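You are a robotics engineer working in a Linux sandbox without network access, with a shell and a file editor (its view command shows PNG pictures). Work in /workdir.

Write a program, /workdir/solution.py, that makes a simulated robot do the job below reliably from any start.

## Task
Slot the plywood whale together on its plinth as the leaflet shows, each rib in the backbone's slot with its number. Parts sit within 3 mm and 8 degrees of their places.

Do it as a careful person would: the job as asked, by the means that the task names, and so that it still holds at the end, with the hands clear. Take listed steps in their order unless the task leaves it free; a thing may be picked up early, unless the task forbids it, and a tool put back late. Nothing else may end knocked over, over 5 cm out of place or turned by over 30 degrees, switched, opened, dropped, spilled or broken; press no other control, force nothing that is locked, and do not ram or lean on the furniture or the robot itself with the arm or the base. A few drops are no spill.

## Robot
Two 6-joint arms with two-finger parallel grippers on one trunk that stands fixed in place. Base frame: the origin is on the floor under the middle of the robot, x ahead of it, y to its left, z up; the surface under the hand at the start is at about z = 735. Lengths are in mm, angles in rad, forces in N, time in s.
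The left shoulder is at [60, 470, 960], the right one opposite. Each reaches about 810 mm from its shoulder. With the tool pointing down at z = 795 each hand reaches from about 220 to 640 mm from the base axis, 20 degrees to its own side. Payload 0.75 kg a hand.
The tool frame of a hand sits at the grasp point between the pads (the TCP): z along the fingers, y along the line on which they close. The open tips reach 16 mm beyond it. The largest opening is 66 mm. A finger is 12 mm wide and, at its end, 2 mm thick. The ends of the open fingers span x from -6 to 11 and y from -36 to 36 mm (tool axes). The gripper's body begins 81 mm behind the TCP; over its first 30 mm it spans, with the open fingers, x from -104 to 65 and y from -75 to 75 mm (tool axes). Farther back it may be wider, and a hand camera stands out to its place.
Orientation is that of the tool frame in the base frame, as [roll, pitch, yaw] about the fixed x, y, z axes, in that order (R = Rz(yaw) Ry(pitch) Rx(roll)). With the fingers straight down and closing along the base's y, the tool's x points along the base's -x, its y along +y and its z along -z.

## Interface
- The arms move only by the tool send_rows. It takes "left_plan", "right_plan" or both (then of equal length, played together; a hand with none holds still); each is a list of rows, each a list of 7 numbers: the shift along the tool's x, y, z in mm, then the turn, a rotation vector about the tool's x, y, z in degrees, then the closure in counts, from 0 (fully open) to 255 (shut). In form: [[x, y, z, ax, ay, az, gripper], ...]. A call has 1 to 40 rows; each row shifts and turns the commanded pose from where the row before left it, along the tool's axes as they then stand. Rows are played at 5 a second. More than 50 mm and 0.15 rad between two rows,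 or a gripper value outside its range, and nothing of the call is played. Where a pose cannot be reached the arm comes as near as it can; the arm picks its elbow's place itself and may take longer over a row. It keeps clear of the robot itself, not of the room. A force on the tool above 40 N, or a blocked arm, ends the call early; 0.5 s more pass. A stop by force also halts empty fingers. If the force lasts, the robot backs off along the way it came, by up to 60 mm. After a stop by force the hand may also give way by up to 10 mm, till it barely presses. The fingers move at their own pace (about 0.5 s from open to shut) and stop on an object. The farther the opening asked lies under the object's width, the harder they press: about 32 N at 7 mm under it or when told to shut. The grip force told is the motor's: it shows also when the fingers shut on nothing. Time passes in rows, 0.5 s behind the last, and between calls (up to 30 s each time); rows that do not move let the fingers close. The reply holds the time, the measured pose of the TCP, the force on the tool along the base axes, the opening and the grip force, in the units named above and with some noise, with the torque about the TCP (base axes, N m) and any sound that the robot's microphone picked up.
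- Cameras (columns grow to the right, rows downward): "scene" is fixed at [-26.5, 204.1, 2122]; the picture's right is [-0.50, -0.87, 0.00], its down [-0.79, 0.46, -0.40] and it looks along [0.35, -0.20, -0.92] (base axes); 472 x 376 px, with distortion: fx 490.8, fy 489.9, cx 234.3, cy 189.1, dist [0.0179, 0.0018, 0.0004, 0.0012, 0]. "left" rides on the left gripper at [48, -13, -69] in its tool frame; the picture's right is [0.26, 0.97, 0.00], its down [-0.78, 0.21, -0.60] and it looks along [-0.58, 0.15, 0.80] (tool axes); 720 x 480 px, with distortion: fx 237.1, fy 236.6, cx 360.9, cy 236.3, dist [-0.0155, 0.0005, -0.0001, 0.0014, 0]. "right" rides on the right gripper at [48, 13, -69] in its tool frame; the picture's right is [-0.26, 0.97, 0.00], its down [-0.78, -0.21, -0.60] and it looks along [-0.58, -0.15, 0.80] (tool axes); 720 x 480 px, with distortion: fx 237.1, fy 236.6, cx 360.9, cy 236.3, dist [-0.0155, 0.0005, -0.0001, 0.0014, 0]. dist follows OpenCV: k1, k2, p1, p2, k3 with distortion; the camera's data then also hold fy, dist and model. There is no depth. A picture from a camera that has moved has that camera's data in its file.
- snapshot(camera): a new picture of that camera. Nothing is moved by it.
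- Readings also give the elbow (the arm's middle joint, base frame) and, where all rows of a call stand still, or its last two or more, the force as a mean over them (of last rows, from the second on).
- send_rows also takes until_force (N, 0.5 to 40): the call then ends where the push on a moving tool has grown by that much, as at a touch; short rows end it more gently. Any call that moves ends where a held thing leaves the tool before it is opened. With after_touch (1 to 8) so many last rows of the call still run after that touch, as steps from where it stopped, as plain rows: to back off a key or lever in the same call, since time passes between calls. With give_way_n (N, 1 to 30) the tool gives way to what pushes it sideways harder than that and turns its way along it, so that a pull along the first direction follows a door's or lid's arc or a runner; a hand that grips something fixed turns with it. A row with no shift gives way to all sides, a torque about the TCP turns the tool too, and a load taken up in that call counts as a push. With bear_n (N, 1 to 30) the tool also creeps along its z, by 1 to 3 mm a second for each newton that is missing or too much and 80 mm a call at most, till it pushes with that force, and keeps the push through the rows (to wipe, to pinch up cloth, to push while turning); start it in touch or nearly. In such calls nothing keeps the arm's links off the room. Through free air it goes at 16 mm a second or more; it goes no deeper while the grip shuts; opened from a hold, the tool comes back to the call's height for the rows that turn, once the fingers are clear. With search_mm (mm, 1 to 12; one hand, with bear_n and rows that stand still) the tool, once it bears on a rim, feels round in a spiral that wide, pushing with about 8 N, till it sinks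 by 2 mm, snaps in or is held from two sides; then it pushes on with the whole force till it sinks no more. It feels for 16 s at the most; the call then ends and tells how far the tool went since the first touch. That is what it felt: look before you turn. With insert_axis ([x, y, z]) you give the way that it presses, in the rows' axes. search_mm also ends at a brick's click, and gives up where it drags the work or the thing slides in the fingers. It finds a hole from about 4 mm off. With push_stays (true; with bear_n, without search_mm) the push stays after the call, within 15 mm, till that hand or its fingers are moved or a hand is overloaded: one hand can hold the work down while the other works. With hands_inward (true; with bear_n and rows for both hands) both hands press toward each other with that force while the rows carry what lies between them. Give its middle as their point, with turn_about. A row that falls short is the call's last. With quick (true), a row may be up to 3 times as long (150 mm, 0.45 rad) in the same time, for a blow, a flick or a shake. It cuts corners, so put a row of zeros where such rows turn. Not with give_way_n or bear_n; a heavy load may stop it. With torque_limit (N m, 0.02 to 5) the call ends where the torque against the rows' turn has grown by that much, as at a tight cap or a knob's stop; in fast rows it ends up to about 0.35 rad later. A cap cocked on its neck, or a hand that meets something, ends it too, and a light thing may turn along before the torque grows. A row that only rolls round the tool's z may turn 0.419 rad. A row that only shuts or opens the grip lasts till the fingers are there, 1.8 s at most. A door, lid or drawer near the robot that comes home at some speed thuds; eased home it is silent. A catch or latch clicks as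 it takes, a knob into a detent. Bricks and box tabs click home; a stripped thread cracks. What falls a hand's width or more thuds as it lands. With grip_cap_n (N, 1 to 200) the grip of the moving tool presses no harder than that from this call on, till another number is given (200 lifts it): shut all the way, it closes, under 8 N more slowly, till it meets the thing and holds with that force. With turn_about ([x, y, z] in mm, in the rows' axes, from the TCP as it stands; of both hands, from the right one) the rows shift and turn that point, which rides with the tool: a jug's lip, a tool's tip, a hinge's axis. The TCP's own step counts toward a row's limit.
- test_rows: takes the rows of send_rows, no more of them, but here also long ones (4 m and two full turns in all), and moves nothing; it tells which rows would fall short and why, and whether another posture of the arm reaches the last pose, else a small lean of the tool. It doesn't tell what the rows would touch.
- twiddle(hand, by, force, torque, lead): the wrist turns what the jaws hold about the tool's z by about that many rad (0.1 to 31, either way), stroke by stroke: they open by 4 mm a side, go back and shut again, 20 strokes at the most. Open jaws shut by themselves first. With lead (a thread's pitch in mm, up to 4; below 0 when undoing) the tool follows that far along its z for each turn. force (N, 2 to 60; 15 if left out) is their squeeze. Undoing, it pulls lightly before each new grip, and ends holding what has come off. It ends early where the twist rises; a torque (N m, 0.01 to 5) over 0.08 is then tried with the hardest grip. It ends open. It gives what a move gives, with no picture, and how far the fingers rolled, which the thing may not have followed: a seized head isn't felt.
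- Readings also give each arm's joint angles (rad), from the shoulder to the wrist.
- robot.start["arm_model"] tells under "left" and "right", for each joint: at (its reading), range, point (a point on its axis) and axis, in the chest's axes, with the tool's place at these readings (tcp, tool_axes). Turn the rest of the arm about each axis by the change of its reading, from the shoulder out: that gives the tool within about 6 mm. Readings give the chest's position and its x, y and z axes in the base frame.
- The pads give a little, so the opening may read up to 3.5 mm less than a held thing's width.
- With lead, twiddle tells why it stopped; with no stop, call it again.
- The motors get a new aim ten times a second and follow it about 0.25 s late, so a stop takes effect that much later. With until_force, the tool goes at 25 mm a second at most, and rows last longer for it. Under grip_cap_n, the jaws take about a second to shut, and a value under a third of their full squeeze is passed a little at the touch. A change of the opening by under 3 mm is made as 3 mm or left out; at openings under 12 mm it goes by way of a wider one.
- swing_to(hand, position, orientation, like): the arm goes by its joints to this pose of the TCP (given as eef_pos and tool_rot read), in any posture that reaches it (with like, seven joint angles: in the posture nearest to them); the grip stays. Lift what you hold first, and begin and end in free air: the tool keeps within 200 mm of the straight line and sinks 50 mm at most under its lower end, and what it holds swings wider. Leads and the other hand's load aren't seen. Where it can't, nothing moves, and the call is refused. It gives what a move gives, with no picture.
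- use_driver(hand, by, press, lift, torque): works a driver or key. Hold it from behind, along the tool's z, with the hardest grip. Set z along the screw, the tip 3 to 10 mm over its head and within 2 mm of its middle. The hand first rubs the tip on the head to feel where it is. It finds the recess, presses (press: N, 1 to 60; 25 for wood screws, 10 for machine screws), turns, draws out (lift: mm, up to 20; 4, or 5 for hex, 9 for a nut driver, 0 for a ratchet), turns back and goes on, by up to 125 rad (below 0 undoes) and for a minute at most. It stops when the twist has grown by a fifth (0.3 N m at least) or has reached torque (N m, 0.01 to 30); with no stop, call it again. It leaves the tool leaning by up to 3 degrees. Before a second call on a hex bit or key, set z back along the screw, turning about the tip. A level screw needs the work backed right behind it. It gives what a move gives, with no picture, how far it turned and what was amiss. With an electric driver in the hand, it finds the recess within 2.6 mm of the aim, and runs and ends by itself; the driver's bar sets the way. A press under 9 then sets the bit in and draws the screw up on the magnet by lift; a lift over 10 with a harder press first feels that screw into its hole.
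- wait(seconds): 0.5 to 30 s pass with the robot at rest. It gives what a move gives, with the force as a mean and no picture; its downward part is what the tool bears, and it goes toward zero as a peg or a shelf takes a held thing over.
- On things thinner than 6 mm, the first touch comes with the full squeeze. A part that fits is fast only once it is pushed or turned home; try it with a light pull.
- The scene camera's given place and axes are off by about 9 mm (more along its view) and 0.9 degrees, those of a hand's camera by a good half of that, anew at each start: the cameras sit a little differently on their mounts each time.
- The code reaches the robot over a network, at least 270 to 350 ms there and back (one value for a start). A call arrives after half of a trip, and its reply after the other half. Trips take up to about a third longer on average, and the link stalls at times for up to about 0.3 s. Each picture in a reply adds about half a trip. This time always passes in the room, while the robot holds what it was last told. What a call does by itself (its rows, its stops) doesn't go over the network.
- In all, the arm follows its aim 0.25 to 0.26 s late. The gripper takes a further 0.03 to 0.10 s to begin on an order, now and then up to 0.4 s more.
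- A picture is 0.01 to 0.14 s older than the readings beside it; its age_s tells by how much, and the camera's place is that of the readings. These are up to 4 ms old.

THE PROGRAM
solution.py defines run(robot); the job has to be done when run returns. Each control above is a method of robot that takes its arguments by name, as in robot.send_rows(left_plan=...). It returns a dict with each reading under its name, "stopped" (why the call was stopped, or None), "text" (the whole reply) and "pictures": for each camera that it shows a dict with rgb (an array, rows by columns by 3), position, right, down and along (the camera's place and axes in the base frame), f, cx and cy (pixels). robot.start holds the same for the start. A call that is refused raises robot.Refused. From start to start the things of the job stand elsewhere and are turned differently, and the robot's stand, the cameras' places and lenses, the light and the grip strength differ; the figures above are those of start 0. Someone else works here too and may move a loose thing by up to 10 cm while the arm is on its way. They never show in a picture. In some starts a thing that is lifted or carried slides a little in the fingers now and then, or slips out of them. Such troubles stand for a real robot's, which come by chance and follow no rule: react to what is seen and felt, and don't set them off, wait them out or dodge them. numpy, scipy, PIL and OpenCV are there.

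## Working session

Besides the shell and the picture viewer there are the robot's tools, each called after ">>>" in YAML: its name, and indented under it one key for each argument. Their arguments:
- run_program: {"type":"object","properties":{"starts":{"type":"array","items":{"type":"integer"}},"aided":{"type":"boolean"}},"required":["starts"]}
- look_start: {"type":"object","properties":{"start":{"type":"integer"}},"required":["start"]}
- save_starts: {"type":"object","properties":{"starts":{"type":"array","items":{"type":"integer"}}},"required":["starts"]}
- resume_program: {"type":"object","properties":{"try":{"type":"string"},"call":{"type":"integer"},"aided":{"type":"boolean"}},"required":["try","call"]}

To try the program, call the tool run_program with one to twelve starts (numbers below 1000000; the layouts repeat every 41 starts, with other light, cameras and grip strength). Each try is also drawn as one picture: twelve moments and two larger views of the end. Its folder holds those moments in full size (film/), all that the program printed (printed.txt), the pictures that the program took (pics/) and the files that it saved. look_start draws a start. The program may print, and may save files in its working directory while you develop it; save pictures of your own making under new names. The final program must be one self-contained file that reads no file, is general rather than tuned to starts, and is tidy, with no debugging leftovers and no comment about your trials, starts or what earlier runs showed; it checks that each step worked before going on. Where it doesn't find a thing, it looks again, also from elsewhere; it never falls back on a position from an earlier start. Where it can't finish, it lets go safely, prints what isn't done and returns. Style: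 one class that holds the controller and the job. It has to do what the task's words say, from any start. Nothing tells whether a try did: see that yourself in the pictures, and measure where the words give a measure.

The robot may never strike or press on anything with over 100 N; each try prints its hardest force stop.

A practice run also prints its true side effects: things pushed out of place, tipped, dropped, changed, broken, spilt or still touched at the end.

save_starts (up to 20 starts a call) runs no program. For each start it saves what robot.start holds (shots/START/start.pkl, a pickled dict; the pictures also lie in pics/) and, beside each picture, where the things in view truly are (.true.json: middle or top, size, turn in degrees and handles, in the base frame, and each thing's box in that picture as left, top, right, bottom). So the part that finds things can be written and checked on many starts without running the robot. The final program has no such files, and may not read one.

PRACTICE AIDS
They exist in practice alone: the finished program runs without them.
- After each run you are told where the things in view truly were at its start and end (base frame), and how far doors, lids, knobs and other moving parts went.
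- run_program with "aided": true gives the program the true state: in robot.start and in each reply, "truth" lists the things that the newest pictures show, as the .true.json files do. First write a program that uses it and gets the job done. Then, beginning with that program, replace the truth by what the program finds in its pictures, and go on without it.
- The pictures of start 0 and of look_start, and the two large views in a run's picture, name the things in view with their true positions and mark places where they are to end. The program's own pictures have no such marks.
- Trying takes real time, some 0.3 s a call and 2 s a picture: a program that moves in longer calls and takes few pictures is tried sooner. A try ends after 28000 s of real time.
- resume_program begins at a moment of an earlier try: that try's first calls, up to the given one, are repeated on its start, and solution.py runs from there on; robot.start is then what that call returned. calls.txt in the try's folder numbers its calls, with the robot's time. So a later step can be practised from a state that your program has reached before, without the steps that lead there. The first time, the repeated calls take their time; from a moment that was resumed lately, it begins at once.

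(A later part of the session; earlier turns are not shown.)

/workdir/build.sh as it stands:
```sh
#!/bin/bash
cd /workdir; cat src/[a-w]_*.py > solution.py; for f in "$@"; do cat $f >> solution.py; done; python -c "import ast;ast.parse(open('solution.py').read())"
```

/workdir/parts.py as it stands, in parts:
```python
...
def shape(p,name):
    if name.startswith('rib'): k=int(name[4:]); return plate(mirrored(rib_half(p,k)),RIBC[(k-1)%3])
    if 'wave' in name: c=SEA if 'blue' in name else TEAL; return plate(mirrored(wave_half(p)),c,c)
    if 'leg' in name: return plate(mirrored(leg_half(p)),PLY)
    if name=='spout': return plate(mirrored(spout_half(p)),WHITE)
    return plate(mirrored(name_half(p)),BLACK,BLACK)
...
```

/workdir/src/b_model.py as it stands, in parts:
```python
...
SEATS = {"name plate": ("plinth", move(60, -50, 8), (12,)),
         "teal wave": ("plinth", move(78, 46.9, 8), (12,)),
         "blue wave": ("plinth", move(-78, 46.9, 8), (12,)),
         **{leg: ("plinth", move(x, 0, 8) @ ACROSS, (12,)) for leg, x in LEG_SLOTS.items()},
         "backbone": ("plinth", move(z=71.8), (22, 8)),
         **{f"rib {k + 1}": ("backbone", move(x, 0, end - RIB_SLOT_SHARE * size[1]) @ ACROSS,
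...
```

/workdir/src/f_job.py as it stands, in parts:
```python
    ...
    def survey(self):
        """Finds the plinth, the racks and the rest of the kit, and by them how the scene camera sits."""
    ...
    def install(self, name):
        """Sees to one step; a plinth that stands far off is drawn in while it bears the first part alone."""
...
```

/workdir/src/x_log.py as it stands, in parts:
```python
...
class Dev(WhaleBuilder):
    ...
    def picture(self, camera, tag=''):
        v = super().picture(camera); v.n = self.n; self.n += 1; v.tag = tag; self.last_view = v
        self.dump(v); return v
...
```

>>> run_program:
  starts: [20,21,22,23,24,25,26,27,28,29,30]

```text
start 20: the program ran to its end; ended at 3534 s after 1865 calls; force stops 0; side effects: none; picture: runs/039_start20/film.png
truly, at the start (base frame, mm): slotted plinth middle [501.0, 141.0, 745.0], turned -88.0 degrees; plywood leg middle [686.0, 532.0, 782.0], turned -77.0 degrees; plywood leg middle [606.0, -229.0, 782.0], turned -75.0 degrees; blue wave middle [423.0, 473.0, 757.0], turned -77.0 degrees; teal wave middle [397.0, -286.0, 757.0], turned -75.0 degrees; black name plate middle [345.0, -301.0, 756.0], turned -75.0 degrees; beige rib middle [485.0, 440.0, 772.0], turned -77.0 degrees; blue rib middle [538.0, 451.0, 776.0], turned -77.0 degrees; white flipper rib middle [581.0, 508.0, 779.0], turned -77.0 degrees; beige rib middle [644.0, 475.0, 780.0], turned -77.0 degrees; blue rib middle [624.0, 565.0, 779.0], turned -77.0 degrees; white rib middle [518.0, 541.0, 778.0], turned -77.0 degrees; beige rib middle [566.0, -288.0, 775.0], turned -75.0 degrees; blue rib middle [541.0, -199.0, 772.0], turned -75.0 degrees; white rib middle [489.0, -213.0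, 769.0], turned -75.0 degrees; beige rib middle [462.0, -316.0, 766.0], turned -75.0 degrees
truly, at the end (base frame, mm): slotted plinth middle [492.0, 143.0, 745.0], turned -90.0 degrees; plywood leg middle [491.0, 231.0, 786.0], turned -180.0 degrees; plywood leg middle [492.0, 111.0, 786.0], turned 0.0 degrees; blue wave middle [538.0, 222.0, 761.0], turned -90.0 degrees; teal wave middle [540.0, 65.0, 761.0], turned -90.0 degrees; black name plate middle [442.0, 82.0, 760.0], turned -89.0 degrees; beige rib middle [491.0, 291.0, 826.0], turned 1.0 degrees; blue rib middle [492.0, 267.0, 827.0], turned -180.0 degrees; white flipper rib middle [492.0, 243.0, 827.0], turned -180.0 degrees; beige rib middle [492.0, 219.0, 827.0], turned -179.0 degrees; blue rib middle [492.0, 195.0, 827.0], turned 0.0 degrees; white rib middle [492.0, 171.0, 827.0], turned 1.0 degrees; beige rib middle [492.0, 147.0, 827.0], turned 0.0 degrees; blue rib middle [493.0, 123.0, 826.0], turned 0.0 degrees; white rib middle [493.0, 99.0, 826.0], turned 0.0 degrees; beige rib middle [493.0, 75.0, 827.0], turned 180.0 degrees
Trying again: the right arm stopped short: out of reach
Trying again: the right arm stopped short: out of reach
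The whale is built.

start 21: the program ran to its end; ended at 2961 s after 1626 calls; force stops 0; side effects: none; picture: runs/039_start21/film.png
truly, at the start (base frame, mm): slotted plinth middle [476.0, 66.0, 745.0], turned -83.0 degrees; plywood leg middle [712.0, 400.0, 782.0], turned -87.0 degrees; plywood leg middle [598.0, -361.0, 782.0], turned -95.0 degrees; blue wave middle [442.0, 388.0, 757.0], turned -87.0 degrees; teal wave middle [383.0, -341.0, 757.0], turned -95.0 degrees; black name plate middle [329.0, -336.0, 756.0], turned -95.0 degrees; beige rib middle [498.0, 344.0, 772.0], turned -87.0 degrees; blue rib middle [552.0, 347.0, 776.0], turned -87.0 degrees; white flipper rib middle [604.0, 395.0, 779.0], turned -87.0 degrees; beige rib middle [660.0, 352.0, 780.0], turned -87.0 degrees; blue rib middle [656.0, 444.0, 779.0], turned -87.0 degrees; white rib middle [548.0, 439.0, 778.0], turned -87.0 degrees; beige rib middle [540.0, -402.0, 775.0], turned -95.0 degrees; blue rib middle [549.0, -310.0, 772.0], turned -95.0 degrees; white rib middle [495.0, -305.0, 769.0], turned -95.0 degrees; beige rib middle [433.0, -392.0, 766.0], turned -95.0 degrees
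truly, at the end (base frame, mm): slotted plinth middle [476.0, 66.0, 745.0], turned -83.0 degrees; plywood leg middle [466.0, 153.0, 786.0], turned -173.0 degrees; plywood leg middle [480.0, 34.0, 786.0], turned -173.0 degrees; blue wave middle [513.0, 149.0, 761.0], turned 97.0 degrees; teal wave middle [532.0, -6.0, 761.0], turned 97.0 degrees; black name plate middle [434.0, 0.0, 760.0], turned -83.0 degrees; beige rib middle [459.0, 213.0, 826.0], turned 7.0 degrees; blue rib middle [461.0, 189.0, 827.0], turned -173.0 degrees; white flipper rib middle [465.0, 165.0, 827.0], turned 7.0 degrees; beige rib middle [467.0, 141.0, 827.0], turned 7.0 degrees; blue rib middle [470.0, 117.0, 827.0], turned 6.0 degrees; white rib middle [473.0, 94.0, 827.0], turned 7.0 degrees; beige rib middle [476.0, 70.0, 827.0], turned -173.0 degrees; blue rib middle [479.0, 46.0, 826.0], turned -173.0 degrees; white rib middle [482.0, 22.0, 826.0], turned -172.0 degrees; beige rib middle [485.0, -2.0, 827.0], turned 7.0 degrees
The whale is built.

start 22: the program ran to its end; ended at 2981 s after 1633 calls; force stops 0; side effects: none; picture: runs/039_start22/film.png
truly, at the start (base frame, mm): slotted plinth middle [454.0, -33.0, 745.0], turned -90.0 degrees; plywood leg middle [656.0, 366.0, 782.0], turned -92.0 degrees; plywood leg middle [630.0, -380.0, 782.0], turned -98.0 degrees; blue wave middle [386.0, 376.0, 757.0], turned -92.0 degrees; teal wave middle [416.0, -351.0, 757.0], turned -98.0 degrees; black name plate middle [363.0, -344.0, 756.0], turned -98.0 degrees; beige rib middle [439.0, 328.0, 772.0], turned -92.0 degrees; blue rib middle [493.0, 326.0, 776.0], turned -92.0 degrees; white flipper rib middle [548.0, 370.0, 779.0], turned -92.0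 degrees; beige rib middle [601.0, 322.0, 780.0], turned -92.0 degrees; blue rib middle [604.0, 414.0, 779.0], turned -92.0 degrees; white rib middle [496.0, 418.0, 778.0], turned -92.0 degrees; beige rib middle [570.0, -418.0, 775.0], turned -98.0 degrees; blue rib middle [583.0, -327.0, 772.0], turned -98.0 degrees; white rib middle [529.0, -320.0, 769.0], turned -98.0 degrees; beige rib middle [463.0, -404.0, 766.0], turned -98.0 degrees
truly, at the end (base frame, mm): slotted plinth middle [454.0, -34.0, 745.0], turned -90.0 degrees; plywood leg middle [454.0, 55.0, 786.0], turned -180.0 degrees; plywood leg middle [454.0, -65.0, 786.0], turned -180.0 degrees; blue wave middle [501.0, 44.0, 761.0], turned 90.0 degrees; teal wave middle [501.0, -112.0, 761.0], turned 90.0 degrees; black name plate middle [404.0, -94.0, 760.0], turned -90.0 degrees; beige rib middle [454.0, 115.0, 826.0], turned 1.0 degrees; blue rib middle [454.0, 91.0, 827.0], turned -180.0 degrees; white flipper rib middle [454.0, 67.0, 827.0], turned 0.0 degrees; beige rib middle [454.0, 43.0, 827.0], turned 0.0 degrees; blue rib middle [454.0, 19.0, 827.0], turned 0.0 degrees; white rib middle [454.0, -5.0, 827.0], turned 0.0 degrees; beige rib middle [454.0, -29.0, 827.0], turned -179.0 degrees; blue rib middle [455.0, -53.0, 826.0], turned -180.0 degrees; white rib middle [455.0, -77.0, 826.0], turned 0.0 degrees; beige rib middle [455.0, -101.0, 827.0], turned -180.0 degrees
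The whale is built.

start 23: the program ran to its end; ended at 3435 s after 1889 calls; force stops 0; side effects: none; picture: runs/039_start23/film.png
truly, at the start (base frame, mm): slotted plinth middle [459.0, 179.0, 745.0], turned -88.0 degrees; plywood leg middle [661.0, 478.0, 782.0], turned -96.0 degrees; plywood leg middle [672.0, -230.0, 782.0], turned -83.0 degrees; blue wave middle [393.0, 506.0, 757.0], turned -96.0 degrees; teal wave middle [458.0, -258.0, 757.0], turned -83.0 degrees; black name plate middle [404.0, -265.0, 756.0], turned -83.0 degrees; beige rib middle [441.0, 454.0, 772.0], turned -96.0 degrees; blue rib middle [495.0, 449.0, 776.0], turned -96.0 degrees; white flipper rib middle [554.0, 489.0, 779.0], turned -96.0 degrees; beige rib middle [603.0, 437.0, 780.0], turned -96.0 degrees; blue rib middle [612.0, 529.0, 779.0], turned -96.0 degrees; white rib middle [505.0, 540.0, 778.0], turned -96.0 degrees; beige rib middle [625.0, -283.0, 775.0], turned -83.0 degrees; blue rib middle [613.0, -192.0, 772.0], turned -83.0 degrees; white rib middle [559.0, -199.0, 769.0], turned -83.0 degrees; beige rib middle [517.0, -297.0, 766.0], turned -83.0 degrees
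truly, at the end (base frame, mm): slotted plinth middle [459.0, 179.0, 745.0], turned -88.0 degrees; plywood leg middle [457.0, 266.0, 786.0], turned -178.0 degrees; plywood leg middle [460.0, 147.0, 786.0], turned 2.0 degrees; blue wave middle [504.0, 258.0, 761.0], turned -88.0 degrees; teal wave middle [508.0, 102.0, 761.0], turned -88.0 degrees; black name plate middle [411.0, 117.0, 760.0], turned -89.0 degrees; beige rib middle [456.0, 326.0, 826.0], turned -178.0 degrees; blue rib middle [456.0, 302.0, 827.0], turned 2.0 degrees; white flipper rib middle [457.0, 279.0, 827.0], turned 2.0 degrees; beige rib middle [457.0, 254.0, 827.0], turned 1.0 degrees; blue rib middle [458.0, 231.0, 827.0], turned 1.0 degrees; white rib middle [459.0, 207.0, 827.0], turned 1.0 degrees; beige rib middle [459.0, 183.0, 827.0], turned 1.0 degrees; blue rib middle [460.0, 159.0, 826.0], turned 1.0 degrees; white rib middle [461.0, 134.0, 826.0], turned 2.0 degrees; beige rib middle [461.0, 111.0, 827.0], turned 2.0 degrees
Trying again: the left arm stopped short: out of reach
The whale is built.

start 24: the program ran to its end; ended at 477 s after 190 calls; force stops 0; side effects: none; picture: runs/039_start24/film.png
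truly, at the start (base frame, mm): slotted plinth middle [427.0, 179.0, 745.0], turned 94.0 degrees; plywood leg middle [675.0, 538.0, 782.0], turned -85.0 degrees; plywood leg middle [573.0, -262.0, 782.0], turned -98.0 degrees; blue wave middle [406.0, 512.0, 757.0], turned -85.0 degrees; teal wave middle [359.0, -234.0, 757.0], turned -98.0 degrees; black name plate middle [305.0, -227.0, 756.0], turned -98.0 degrees; beige rib middle [465.0, 472.0, 772.0], turned -85.0 degrees; blue rib middle [518.0, 477.0, 776.0], turned -85.0 degrees; white flipper rib middle [568.0, 528.0, 779.0], turned -85.0 degrees; beige rib middle [626.0, 487.0, 780.0], turned -85.0 degrees; blue rib middle [617.0, 579.0, 779.0], turned -85.0 degrees; white rib middle [509.0, 569.0, 778.0], turned -85.0 degrees; beige rib middle [513.0, -301.0, 775.0], turned -98.0 degrees; blue rib middle [525.0, -210.0, 772.0], turned -98.0 degrees; white rib middle [472.0, -203.0, 769.0], turned -98.0 degrees; beige rib middle [406.0, -287.0, 766.0], turned -98.0 degrees
truly, at the end (base frame, mm): slotted plinth middle [427.0, 179.0, 745.0], turned 94.0 degrees; plywood leg middle [675.0, 538.0, 782.0], turned -85.0 degrees; plywood leg middle [573.0, -262.0, 782.0], turned -98.0 degrees; blue wave middle [406.0, 512.0, 757.0], turned -85.0 degrees; teal wave middle [359.0, -234.0, 757.0], turned -98.0 degrees; black name plate middle [305.0, -227.0, 756.0], turned -98.0 degrees; beige rib middle [465.0, 472.0, 772.0], turned -85.0 degrees; blue rib middle [518.0, 477.0, 776.0], turned -85.0 degrees; white flipper rib middle [568.0, 528.0, 779.0], turned -85.0 degrees; beige rib middle [626.0, 487.0, 780.0], turned -85.0 degrees; blue rib middle [617.0, 579.0, 779.0], turned -85.0 degrees; white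 rib middle [509.0, 569.0, 778.0], turned -85.0 degrees; beige rib middle [513.0, -301.0, 775.0], turned -98.0 degrees; blue rib middle [525.0, -210.0, 772.0], turned -98.0 degrees; white rib middle [472.0, -203.0, 769.0], turned -98.0 degrees; beige rib middle [406.0, -287.0, 766.0], turned -98.0 degrees
Trying again: the plinth is not to be found
Trying again: the plinth is not to be found
Trying again: the plinth is not to be found
Trying again: the plinth is not to be found
Trying again: the plinth is not to be found
Trying again: the plinth is not to be found
Trying again: the plinth is not to be found
Not in place: name plate, teal wave, blue wave, front leg, hind leg, backbone, rib 1, rib 2, rib 3, rib 4, rib 5, rib 6, rib 7, rib 8, rib 9, rib 10, rib 11, rib 12, fluke, spout.

start 25: the program ran to its end; ended at 3071 s after 1674 calls; force stops 0; side effects: none; picture: runs/039_start25/film.png
truly, at the start (base frame, mm): slotted plinth middle [395.0, -64.0, 745.0], turned -84.0 degrees; plywood leg middle [572.0, 278.0, 782.0], turned -90.0 degrees; plywood leg middle [603.0, -483.0, 782.0], turned -106.0 degrees; blue wave middle [302.0, 276.0, 757.0], turned -90.0 degrees; teal wave middle [395.0, -425.0, 757.0], turned -106.0 degrees; black name plate middle [343.0, -411.0, 756.0], turned -106.0 degrees; beige rib middle [357.0, 230.0, 772.0], turned -90.0 degrees; blue rib middle [411.0, 231.0, 776.0], turned -90.0 degrees; white flipper rib middle [464.0, 277.0, 779.0], turned -90.0 degrees; beige rib middle [519.0, 231.0, 780.0], turned -90.0 degrees; blue rib middle [518.0, 323.0, 779.0], turned -90.0 degrees; white rib middle [410.0, 323.0, 778.0], turned -90.0 degrees; beige rib middle [539.0, -513.0, 775.0], turned -106.0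 degrees; blue rib middle [563.0, -424.0, 772.0], turned -106.0 degrees; white rib middle [511.0, -410.0, 769.0], turned -106.0 degrees; beige rib middle [435.0, -484.0, 766.0], turned -106.0 degrees
truly, at the end (base frame, mm): slotted plinth middle [395.0, -64.0, 745.0], turned -84.0 degrees; plywood leg middle [386.0, 24.0, 786.0], turned 6.0 degrees; plywood leg middle [399.0, -95.0, 786.0], turned -174.0 degrees; blue wave middle [434.0, 19.0, 761.0], turned 96.0 degrees; teal wave middle [450.0, -137.0, 761.0], turned 96.0 degrees; black name plate middle [352.0, -129.0, 760.0], turned -84.0 degrees; beige rib middle [380.0, 84.0, 826.0], turned 6.0 degrees; blue rib middle [382.0, 60.0, 827.0], turned -174.0 degrees; white flipper rib middle [385.0, 36.0, 827.0], turned 6.0 degrees; beige rib middle [387.0, 12.0, 827.0], turned 6.0 degrees; blue rib middle [390.0, -12.0, 827.0], turned 5.0 degrees; white rib middle [392.0, -36.0, 827.0], turned 6.0 degrees; beige rib middle [395.0, -60.0, 827.0], turned -174.0 degrees; blue rib middle [397.0, -83.0, 826.0], turned -174.0 degrees; white rib middle [400.0, -107.0, 826.0], turned -174.0 degrees; beige rib middle [402.0, -131.0, 827.0], turned -174.0 degrees
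The whale is built.

start 26: the program ran to its end; ended at 2919 s after 1636 calls; force stops 0; side effects: none; picture: runs/039_start26/film.png
truly, at the start (base frame, mm): slotted plinth middle [428.0, 18.0, 745.0], turned -82.0 degrees; plywood leg middle [623.0, 421.0, 782.0], turned -74.0 degrees; plywood leg middle [662.0, -394.0, 782.0], turned -91.0 degrees; blue wave middle [363.0, 348.0, 757.0], turned -74.0 degrees; teal wave middle [446.0, -390.0, 757.0], turned -91.0 degrees; black name plate middle [392.0, -389.0, 756.0], turned -91.0 degrees; beige rib middle [428.0, 319.0, 772.0], turned -74.0 degrees; blue rib middle [480.0, 333.0, 776.0], turned -74.0 degrees; white flipper rib middle [519.0, 392.0, 779.0], turned -74.0 degrees; beige rib middle [584.0, 363.0, 780.0], turned -74.0 degrees; blue rib middle [559.0, 451.0, 779.0], turned -74.0 degrees; white rib middle [455.0, 422.0, 778.0], turned -74.0 degrees; beige rib middle [607.0, -439.0, 775.0], turned -91.0 degrees; blue rib middle [609.0, -347.0, 772.0], turned -91.0 degrees; white rib middle [555.0, -346.0, 769.0], turned -91.0 degrees; beige rib middle [500.0, -437.0, 766.0], turned -91.0 degrees
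truly, at the end (base frame, mm): slotted plinth middle [428.0, 18.0, 745.0], turned -82.0 degrees; plywood leg middle [415.0, 105.0, 786.0], turned 8.0 degrees; plywood leg middle [432.0, -14.0, 786.0], turned 8.0 degrees; blue wave middle [463.0, 101.0, 761.0], turned 98.0 degrees; teal wave middle [485.0, -53.0, 761.0], turned 98.0 degrees; black name plate middle [387.0, -49.0, 760.0], turned -82.0 degrees; beige rib middle [407.0, 164.0, 826.0], turned -172.0 degrees; blue rib middle [410.0, 141.0, 827.0], turned -172.0 degrees; white flipper rib middle [414.0, 117.0, 827.0], turned 8.0 degrees; beige rib middle [417.0, 93.0, 827.0], turned 8.0 degrees; blue rib middle [420.0, 69.0, 827.0], turned 8.0 degrees; white rib middle [424.0, 46.0, 827.0], turned -172.0 degrees; beige rib middle [427.0, 22.0, 827.0], turned -172.0 degrees; blue rib middle [430.0, -2.0, 826.0], turned -172.0 degrees; white rib middle [434.0, -26.0, 826.0], turned -172.0 degrees; beige rib middle [437.0, -49.0, 827.0], turned -172.0 degrees
The whale is built.

start 27: the program ran to its end; ended at 2479 s after 667 calls; force stops 0; side effects: none; picture: runs/039_start27/film.png
truly, at the start (base frame, mm): slotted plinth middle [471.0, -46.0, 745.0], turned -86.0 degrees; plywood leg middle [649.0, 292.0, 782.0], turned -98.0 degrees; plywood leg middle [611.0, -410.0, 782.0], turned -76.0 degrees; blue wave middle [382.0, 329.0, 757.0], turned -98.0 degrees; teal wave middle [402.0, -464.0, 757.0], turned -76.0 degrees; black name plate middle [349.0, -477.0, 756.0], turned -76.0 degrees; beige rib middle [429.0, 276.0, 772.0], turned -98.0 degrees; blue rib middle [483.0, 269.0, 776.0], turned -98.0 degrees; white flipper rib middle [542.0, 307.0, 779.0], turned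 -98.0 degrees; beige rib middle [590.0, 254.0, 780.0], turned -98.0 degrees; blue rib middle [602.0, 345.0, 779.0], turned -98.0 degrees; white rib middle [495.0, 360.0, 778.0], turned -98.0 degrees; beige rib middle [570.0, -468.0, 775.0], turned -76.0 degrees; blue rib middle [547.0, -379.0, 772.0], turned -76.0 degrees; white rib middle [495.0, -392.0, 769.0], turned -76.0 degrees; beige rib middle [465.0, -495.0, 766.0], turned -76.0 degrees
truly, at the end (base frame, mm): slotted plinth middle [471.0, -46.0, 745.0], turned -86.0 degrees; plywood leg middle [464.0, 42.0, 786.0], turned -176.0 degrees; plywood leg middle [473.0, -78.0, 786.0], turned 4.0 degrees; blue wave middle [512.0, 35.0, 761.0], turned 94.0 degrees; teal wave middle [524.0, -120.0, 761.0], turned -86.0 degrees; black name plate middle [425.0, -110.0, 760.0], turned -86.0 degrees; beige rib middle [429.0, 276.0, 772.0], turned -98.0 degrees; blue rib middle [483.0, 269.0, 776.0], turned -98.0 degrees; white flipper rib middle [542.0, 307.0, 779.0], turned -98.0 degrees; beige rib middle [590.0, 254.0, 780.0], turned -98.0 degrees; blue rib middle [602.0, 345.0, 779.0], turned -98.0 degrees; white rib middle [495.0, 360.0, 778.0], turned -98.0 degrees; beige rib middle [573.0, -467.0, 775.0], turned -76.0 degrees; blue rib middle [550.0, -378.0, 772.0], turned -76.0 degrees; white rib middle [498.0, -392.0, 769.0], turned -76.0 degrees; beige rib middle [469.0, -494.0, 766.0], turned -76.0 degrees
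Trying again: the right arm stopped short: stopped in row 7 (right hand): the held thing left the tool; the commanded pose is now the measured one
Trying again: the backbone is not to be found
Trying again: the backbone is not to be found
Trying again: the backbone is not to be found
Trying again: the backbone is not to be found
Trying again: the backbone is not to be found
Not in place: backbone, rib 1, rib 2, rib 3, rib 4, rib 5, rib 6, rib 7, rib 8, rib 9, rib 10, rib 11, rib 12, fluke, spout.

start 28: the program ran to its end; ended at 2970 s after 1618 calls; force stops 0; side effects: none; picture: runs/039_start28/film.png
truly, at the start (base frame, mm): slotted plinth middle [417.0, -33.0, 745.0], turned -85.0 degrees; plywood leg middle [560.0, 315.0, 782.0], turned -101.0 degrees; plywood leg middle [665.0, -424.0, 782.0], turned -92.0 degrees; blue wave middle [295.0, 368.0, 757.0], turned -101.0 degrees; teal wave middle [449.0, -417.0, 757.0], turned -92.0 degrees; black name plate middle [395.0, -416.0, 756.0], turned -92.0 degrees; beige rib middle [339.0, 312.0, 772.0], turned -101.0 degrees; blue rib middle [392.0, 302.0, 776.0], turned -101.0 degrees; white flipper rib middle [454.0, 336.0, 779.0], turned -101.0 degrees; beige rib middle [498.0, 281.0, 780.0], turned -101.0 degrees; blue rib middle [516.0, 371.0, 779.0], turned -101.0 degrees; white rib middle [410.0, 392.0, 778.0], turned -101.0 degrees; beige rib middle [609.0, -468.0, 775.0], turned -92.0 degrees; blue rib middle [612.0, -376.0, 772.0], turned -92.0 degrees; white rib middle [558.0, -375.0, 769.0], turned -92.0 degrees; beige rib middle [501.0, -465.0, 766.0], turned -92.0 degrees
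truly, at the end (base frame, mm): slotted plinth middle [417.0, -33.0, 745.0], turned -85.0 degrees; plywood leg middle [409.0, 55.0, 786.0], turned 5.0 degrees; plywood leg middle [420.0, -65.0, 786.0], turned 5.0 degrees; blue wave middle [457.0, 49.0, 761.0], turned 95.0 degrees; teal wave middle [471.0, -106.0, 761.0], turned 95.0 degrees; black name plate middle [372.0, -97.0, 760.0], turned -85.0 degrees; beige rib middle [404.0, 115.0, 826.0], turned -175.0 degrees; blue rib middle [406.0, 90.0, 827.0], turned 5.0 degrees; white flipper rib middle [408.0, 66.0, 827.0], turned 4.0 degrees; beige rib middle [411.0, 42.0, 827.0], turned 5.0 degrees; blue rib middle [413.0, 19.0, 827.0], turned 4.0 degrees; white rib middle [415.0, -5.0, 827.0], turned 5.0 degrees; beige rib middle [417.0, -29.0, 827.0], turned -176.0 degrees; blue rib middle [419.0, -53.0, 826.0], turned -175.0 degrees; white rib middle [421.0, -77.0, 826.0], turned -175.0 degrees; beige rib middle [423.0, -101.0, 827.0], turned -175.0 degrees
The whale is built.

start 29: the program ran to its end; ended at 3160 s after 1752 calls; force stops 0; side effects: none; picture: runs/039_start29/film.png
truly, at the start (base frame, mm): slotted plinth middle [489.0, -16.0, 745.0], turned -83.0 degrees; plywood leg middle [620.0, 341.0, 782.0], turned -76.0 degrees; plywood leg middle [614.0, -394.0, 782.0], turned -83.0 degrees; blue wave middle [358.0, 274.0, 757.0], turned -76.0 degrees; teal wave middle [400.0, -421.0, 757.0], turned -83.0 degrees; black name plate middle [346.0, -428.0, 756.0], turned -83.0 degrees; beige rib middle [422.0, 243.0, 772.0], turned -76.0 degrees; blue rib middle [474.0, 256.0, 776.0], turned -76.0 degrees; white flipper rib middle [515.0, 314.0, 779.0], turned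 -76.0 degrees; beige rib middle [579.0, 283.0, 780.0], turned -76.0 degrees; blue rib middle [556.0, 372.0, 779.0], turned -76.0 degrees; white rib middle [451.0, 345.0, 778.0], turned -76.0 degrees; beige rib middle [566.0, -446.0, 775.0], turned -83.0 degrees; blue rib middle [555.0, -355.0, 772.0], turned -83.0 degrees; white rib middle [501.0, -362.0, 769.0], turned -83.0 degrees; beige rib middle [459.0, -460.0, 766.0], turned -83.0 degrees
truly, at the end (base frame, mm): slotted plinth middle [462.0, -29.0, 745.0], turned -85.0 degrees; plywood leg middle [454.0, 59.0, 786.0], turned 5.0 degrees; plywood leg middle [465.0, -61.0, 786.0], turned -175.0 degrees; blue wave middle [501.0, 53.0, 761.0], turned 95.0 degrees; teal wave middle [516.0, -102.0, 761.0], turned 95.0 degrees; black name plate middle [418.0, -93.0, 760.0], turned -84.0 degrees; beige rib middle [448.0, 118.0, 826.0], turned 6.0 degrees; blue rib middle [451.0, 94.0, 827.0], turned 5.0 degrees; white flipper rib middle [453.0, 71.0, 827.0], turned 5.0 degrees; beige rib middle [455.0, 46.0, 827.0], turned 6.0 degrees; blue rib middle [457.0, 23.0, 827.0], turned 6.0 degrees; white rib middle [460.0, -1.0, 827.0], turned 5.0 degrees; beige rib middle [462.0, -25.0, 827.0], turned 6.0 degrees; blue rib middle [464.0, -49.0, 826.0], turned -175.0 degrees; white rib middle [466.0, -73.0, 826.0], turned -174.0 degrees; beige rib middle [469.0, -97.0, 827.0], turned -175.0 degrees
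Trying again: the right camera does not show its fingers as it should
The whale is built.

start 30: the program ran to its end; ended at 3142 s after 1701 calls; force stops 0; side effects: none; picture: runs/039_start30/film.png
truly, at the start (base frame, mm): slotted plinth middle [491.0, 26.0, 745.0], turned -92.0 degrees; plywood leg middle [722.0, 392.0, 782.0], turned -79.0 degrees; plywood leg middle [624.0, -407.0, 782.0], turned -99.0 degrees; blue wave middle [457.0, 341.0, 757.0], turned -79.0 degrees; teal wave middle [411.0, -374.0, 757.0], turned -99.0 degrees; black name plate middle [357.0, -366.0, 756.0], turned -99.0 degrees; beige rib middle [519.0, 306.0, 772.0], turned -79.0 degrees; blue rib middle [572.0, 316.0, 776.0], turned -79.0 degrees; white flipper rib middle [616.0, 372.0, 779.0], turned -79.0 degrees; beige rib middle [678.0, 337.0, 780.0], turned -79.0 degrees; blue rib middle [660.0, 427.0, 779.0], turned -79.0 degrees; white rib middle [554.0, 406.0, 778.0], turned -79.0 degrees; beige rib middle [564.0, -444.0, 775.0], turned -99.0 degrees; blue rib middle [578.0, -353.0, 772.0], turned -99.0 degrees; white rib middle [524.0, -345.0, 769.0], turned -99.0 degrees; beige rib middle [457.0, -428.0, 766.0], turned -99.0 degrees
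truly, at the end (base frame, mm): slotted plinth middle [462.0, 18.0, 745.0], turned -94.0 degrees; plywood leg middle [469.0, 105.0, 786.0], turned 176.0 degrees; plywood leg middle [459.0, -15.0, 786.0], turned 176.0 degrees; blue wave middle [515.0, 91.0, 761.0], turned 86.0 degrees; teal wave middle [503.0, -64.0, 761.0], turned 85.0 degrees; black name plate middle [407.0, -38.0, 760.0], turned -94.0 degrees; beige rib middle [474.0, 165.0, 826.0], turned -4.0 degrees; blue rib middle [472.0, 141.0, 827.0], turned -4.0 degrees; white flipper rib middle [470.0, 117.0, 827.0], turned -4.0 degrees; beige rib middle [468.0, 93.0, 827.0], turned -4.0 degrees; blue rib middle [466.0, 69.0, 827.0], turned -4.0 degrees; white rib middle [464.0, 45.0, 827.0], turned -5.0 degrees; beige rib middle [462.0, 21.0, 827.0], turned 176.0 degrees; blue rib middle [461.0, -3.0, 826.0], turned 176.0 degrees; white rib middle [459.0, -27.0, 826.0], turned 175.0 degrees; beige rib middle [457.0, -51.0, 827.0], turned 175.0 degrees
Trying again: the fingers do not get to the front leg
The whale is built.
```

View /workdir/runs/039_start24/film.png

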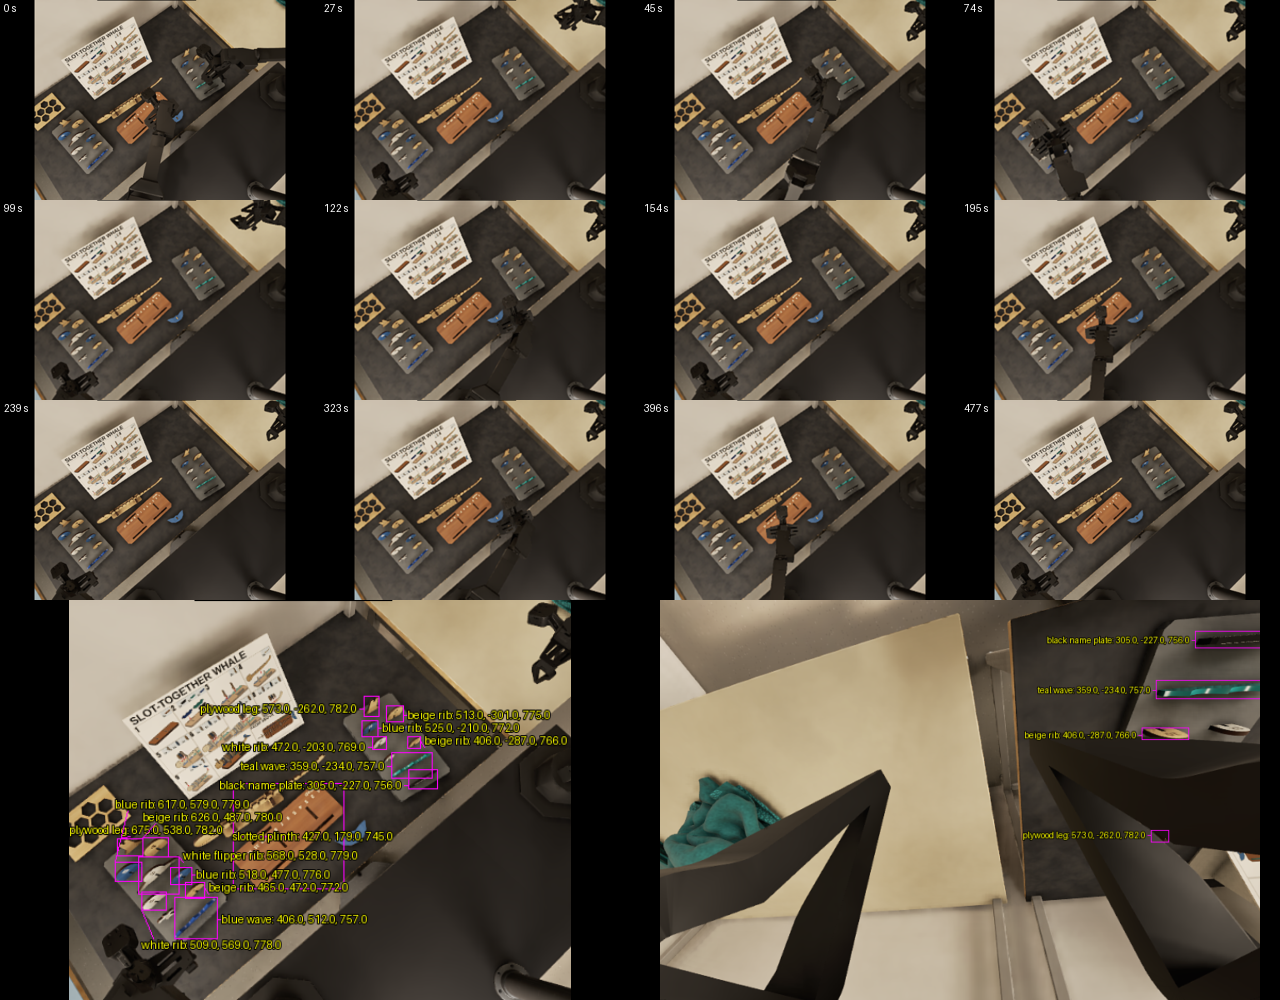

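View /workdir/runs/039_start27/film.png

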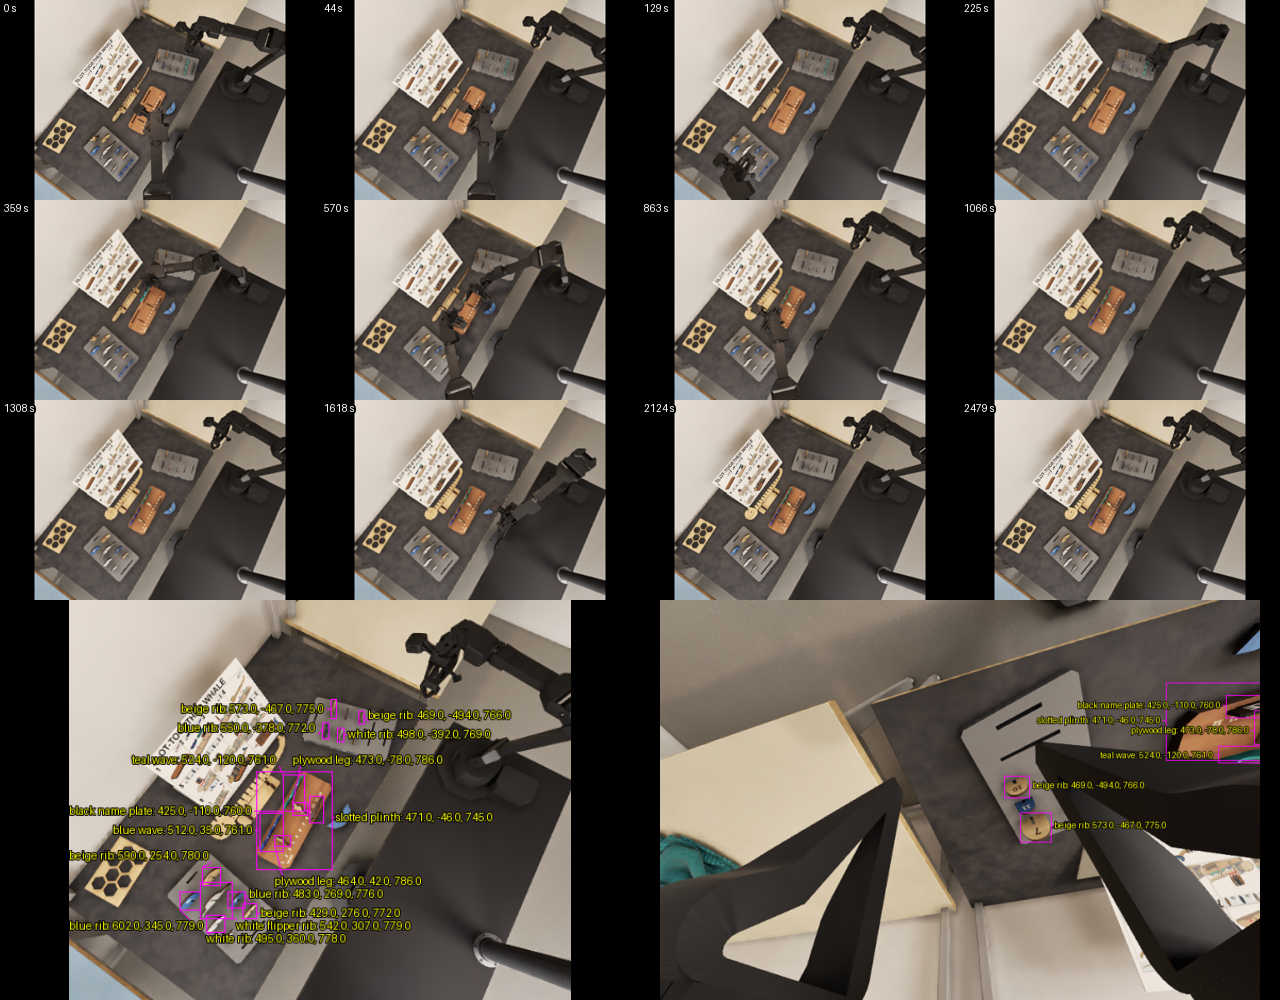

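```bash
cd /workdir; grep -n -i "left the tool" runs/039_start27/calls.txt | cut -c1-300; N=$(grep -n -i "left the tool" runs/039_start27/calls.txt | head -1 | cut -d: -f1); sed -n "$((N-8)),$((N+12))p" runs/039_start27/calls.txt | cut -c1-220; ls runs/039_start27/pics | wc -l; ls runs/039_start27/pics | sed -n '150,175p'; head -3 runs/039_start27/calls.txt | cut -c1-200
```

```text
418
318_right.png
320_left.json
320_left.png
325_left.json
325_left.png
329_left.json
329_left.png
334_left.json
334_left.png
337_left.json
337_left.png
348_left.json
348_left.png
351_right.json
351_right.png
357_right.json
357_right.png
361_right.json
361_right.png
365_right.json
365_right.png
378_right.json
378_right.png
380_right.json
380_right.png
383_left.json
1 7.6 s send_rows
2 9.8 s send_rows
3 10.1 s snapshotsed: invalid option -- '8'
Usage: sed [OPTION]... {script-only-if-no-other-script} [input-file]...

  -n, --quiet, --silent
                 suppress automatic printing of pattern space
      --debug
                 annotate program execution
  -e script, --expression=script
                 add the script to the commands to be executed
  -f script-file, --file=script-file
                 add the contents of script-file to the commands to be executed
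  --follow-symlinks
                 follow symlinks when processing in place
  -i[SUFFIX], --in-place[=SUFFIX]
                 edit files in place (makes backup if SUFFIX supplied)
  -l N, --line-length=N
                 specify the desired line-wrap length for the 'l' command
  --posix
                 disable all GNU extensions.
  -E, -r, --regexp-extended
                 use extended regular expressions in the script
                 (for portability use POSIX -E).
  -s, --separate
                 consider files as separate rather than as a single,
                 continuous long stream.
      --sandbox
                 operate in sandbox mode (disable e/r/w commands).
  -u, --unbuffered
                 load minimal amounts of data from the input files and flush
                 the output buffers more often
  -z, --null-data
                 separate lines by NUL characters
      --help     display this help and exit
      --version  output version information and exit

If no -e, --expression, -f, or --file option is given, then the first
non-option argument is taken as the sed script to interpret.  All
remaining arguments are names of input files; if no input files are
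specified, then the standard input is read.

GNU sed home page: <https://www.gnu.org/software/sed/>.
General help using GNU software: <https://www.gnu.org/gethelp/>.
```

```bash
cd /workdir; sed -n '345,410p' runs/039_start27/calls.txt | awk '{printf "%s:%s:%s ",$1,$2,substr($4,1,4)}'; echo; ls runs/039_start27/pics | grep png | sed -n '80,100p' | tr '\n' ' '; cat > tile.py <<'E'
import sys,cv2,numpy as np,glob
d=sys.argv[1]; ims=[]
for n in sys.argv[2:]:
    f=glob.glob(f'/workdir/runs/{d}/pics/{int(n):03d}_*.png')[0]; im=cv2.imread(f); im=cv2.resize(im,(int(im.shape[1]*480/im.shape[0]),480)); im=np.pad(im,((0,0),(0,720-im.shape[1]),(0,0)))
    cv2.putText(im,f.split('/')[-1],(5,20),0,0.6,(0,255,255),2); ims.append(im)
if len(ims)%2: ims.append(ims[0]*0)
cv2.imwrite('/workdir/v/w.png',np.vstack([np.hstack(ims[i:i+2]) for i in range(0,len(ims),2)]))
E
```

```text
345:688.8:send 346:690.2:send 347:691.6:send 348:691.9:snap 349:693.5:send 350:694.9:send 351:696.2:send 352:697.6:send 353:697.9:snap 354:699.5:send 355:700.9:send 356:701.2:snap 357:703.0:send 358:704.4:send 359:705.8:send 360:707.4:send 361:708.8:send 362:710.2:send 363:711.6:send 364:713.0:send 365:715.0:send 366:715.3:snap 367:726.9:send 368:730.7:send 369:731.0:snap 370:732.6:send 371:734.2:send 372:735.8:send 373:737.2:send 374:738.6:send 375:738.9:snap 376:740.5:send 377:741.9:send 378:743.3:send 379:743.5:snap 380:745.2:send 381:746.6:send 382:748.0:send 383:749.4:send 384:749.6:snap 385:751.2:send 386:752.6:send 387:754.2:send 388:755.6:send 389:757.2:send 390:758.6:send 391:760.0:send 392:761.4:send 393:763.8:send 394:765.4:send 395:771.7:send 396:771.9:snap 397:778.6:send 398:778.9:snap 399:793.1:send 400:793.4:snap 401:807.6:send 402:807.9:snap 403:819.4:send 404:819.7:snap 405:831.9:send 406:832.1:snap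 407:844.1:send 408:844.4:snap 409:857.1:send 410:862.8:send 
337_left.png 348_left.png 351_right.png 357_right.png 361_right.png 365_right.png 378_right.png 380_right.png 383_left.png 385_right.png 390_right.png 394_right.png 399_right.png 402_right.png 413_right.png 416_right.png 422_right.png 426_right.png 432_right.png 444_scene.png 446_right.png 
```

```bash
cd /workdir; ls runs/039_start27/pics | grep png | sed -n '100,112p' | tr '\n' ' '; python tile.py 039_start27 426 432 446 448 450 452 2>&1 | tail -1
```

```text
446_right.png 448_right.png 450_right.png 453_right.png 455_right.png 457_right.png 461_left.png 464_right.png 466_right.png 469_right.png 471_right.png 474_left.png 478_right.png IndexError: list index out of range
```

```bash
cd /workdir; python tile.py 039_start27 426 432 446 448 450 453
```

```text
(no output)
```

View /workdir/v/w.png

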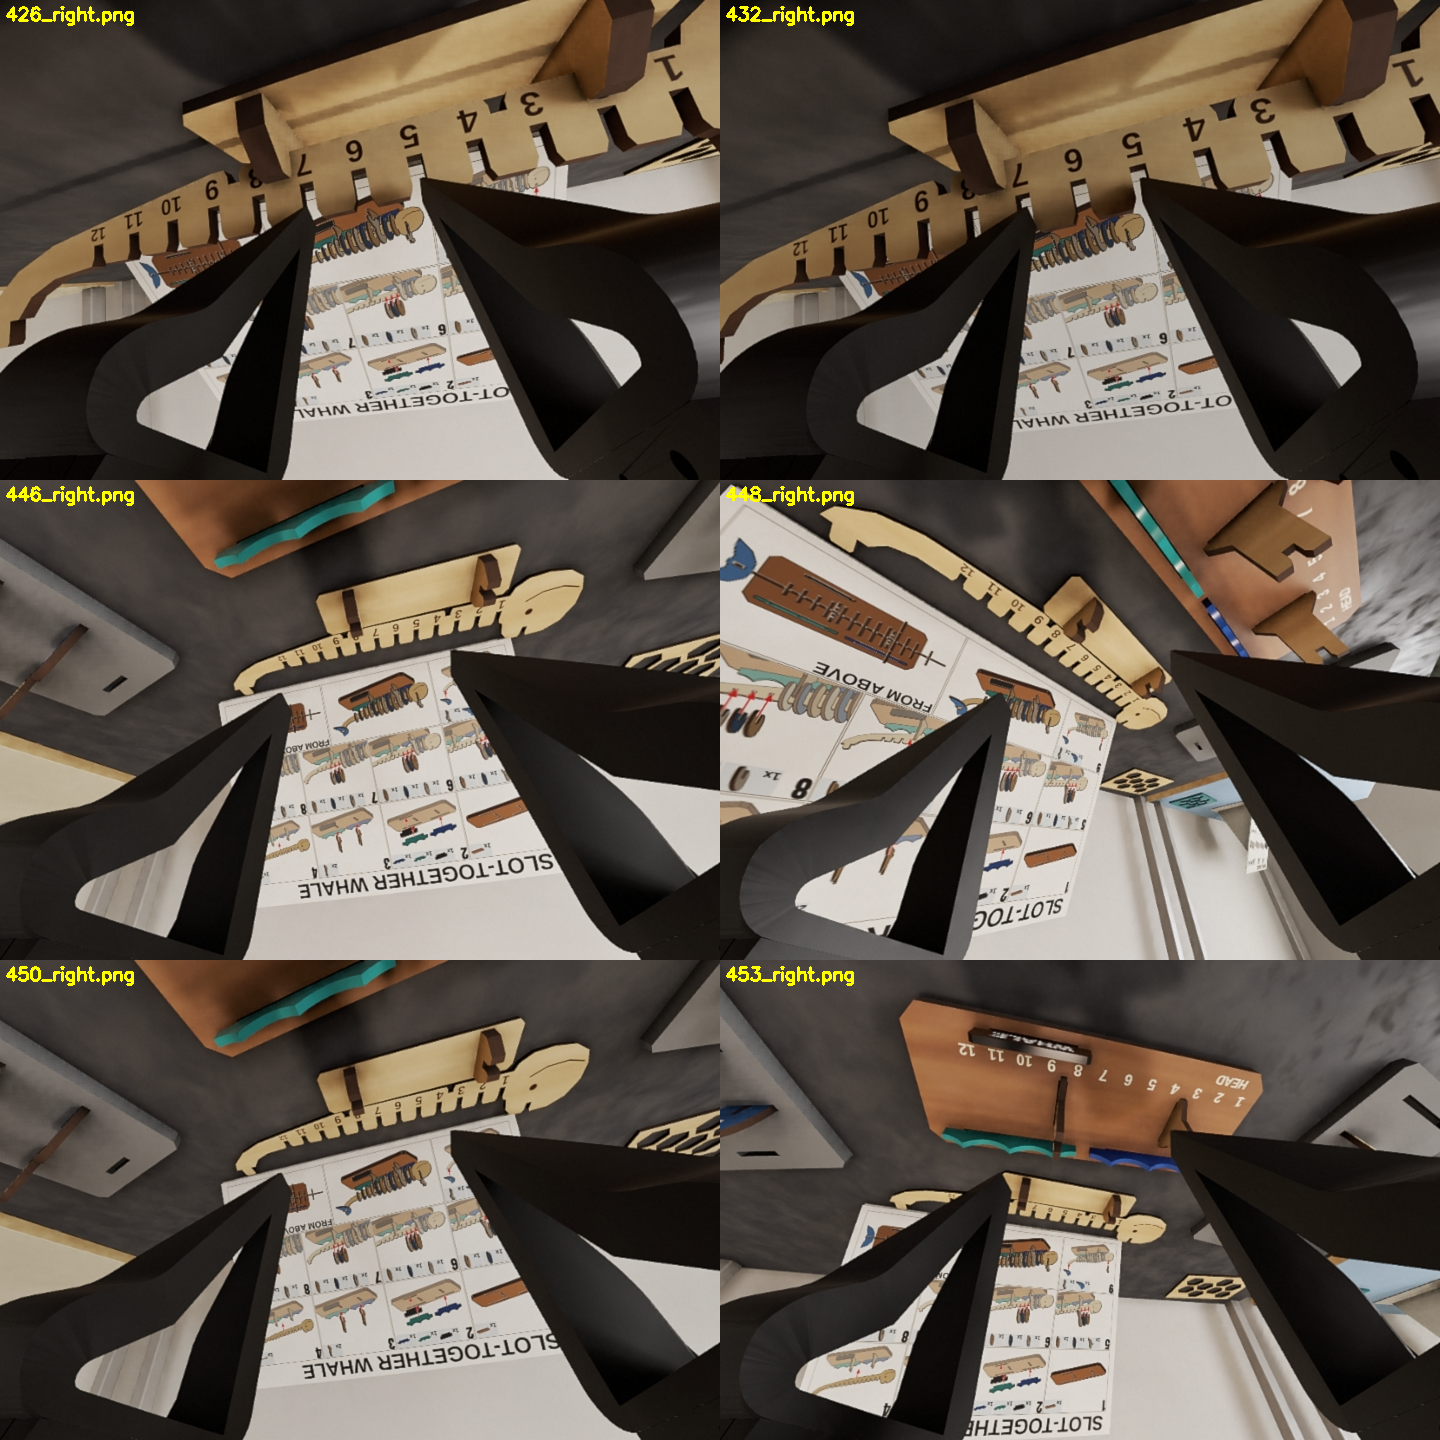

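```bash
cd /workdir; cat > src/y_stop.py <<'E'
def run(robot):
    b = Dev(robot)
    try:
        b.survey()
        for n in list(SEATS)[:6]: b.install(n)
    except Trouble as e:
        print('FAILED', e)
        b.picture('right'); b.picture('scene')
E
./build.sh src/x_log.py src/y_stop.py
```

```text
(no output)
```

>>> run_program:
  starts: [27]

```text
start 27: the program ran to its end; ended at 334 s after 148 calls; force stops 0; side effects: none; picture: runs/040_start27/film.png
truly, at the start (base frame, mm): slotted plinth middle [471.0, -46.0, 745.0], turned -86.0 degrees; plywood leg middle [649.0, 292.0, 782.0], turned -98.0 degrees; plywood leg middle [611.0, -410.0, 782.0], turned -76.0 degrees; blue wave middle [382.0, 329.0, 757.0], turned -98.0 degrees; teal wave middle [402.0, -464.0, 757.0], turned -76.0 degrees; black name plate middle [349.0, -477.0, 756.0], turned -76.0 degrees; beige rib middle [429.0, 276.0, 772.0], turned -98.0 degrees; blue rib middle [483.0, 269.0, 776.0], turned -98.0 degrees; white flipper rib middle [542.0, 307.0, 779.0], turned -98.0 degrees; beige rib middle [590.0, 254.0, 780.0], turned -98.0 degrees; blue rib middle [602.0, 345.0, 779.0], turned -98.0 degrees; white rib middle [495.0, 360.0, 778.0], turned -98.0 degrees; beige rib middle [570.0, -468.0, 775.0], turned -76.0 degrees; blue rib middle [547.0, -379.0, 772.0], turned -76.0 degrees; white rib middle [495.0, -392.0, 769.0], turned -76.0 degrees; beige rib middle [465.0, -495.0, 766.0], turned -76.0 degrees
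truly, at the end (base frame, mm): slotted plinth middle [471.0, -46.0, 745.0], turned -86.0 degrees; plywood leg middle [649.0, 292.0, 782.0], turned -98.0 degrees; plywood leg middle [612.0, -410.0, 782.0], turned -76.0 degrees; blue wave middle [382.0, 329.0, 757.0], turned -98.0 degrees; teal wave middle [397.0, -484.0, 754.0], turned -73.0 degrees; black name plate middle [425.0, -109.0, 760.0], turned -86.0 degrees; beige rib middle [429.0, 276.0, 772.0], turned -98.0 degrees; blue rib middle [483.0, 269.0, 776.0], turned -98.0 degrees; white flipper rib middle [542.0, 307.0, 779.0], turned -98.0 degrees; beige rib middle [590.0, 254.0, 780.0], turned -98.0 degrees; blue rib middle [602.0, 345.0, 779.0], turned -98.0 degrees; white rib middle [495.0, 360.0, 778.0], turned -98.0 degrees; beige rib middle [572.0, -468.0, 775.0], turned -76.0 degrees; blue rib middle [549.0, -379.0, 772.0], turned -76.0 degrees; white rib middle [496.0, -392.0, 769.0], turned -76.0 degrees; beige rib middle [467.0, -494.0, 766.0], turned -76.0 degrees
FAILED the right arm stopped short: stopped in row 6 (right hand): the held thing left the tool; the commanded pose is now the measured one
```

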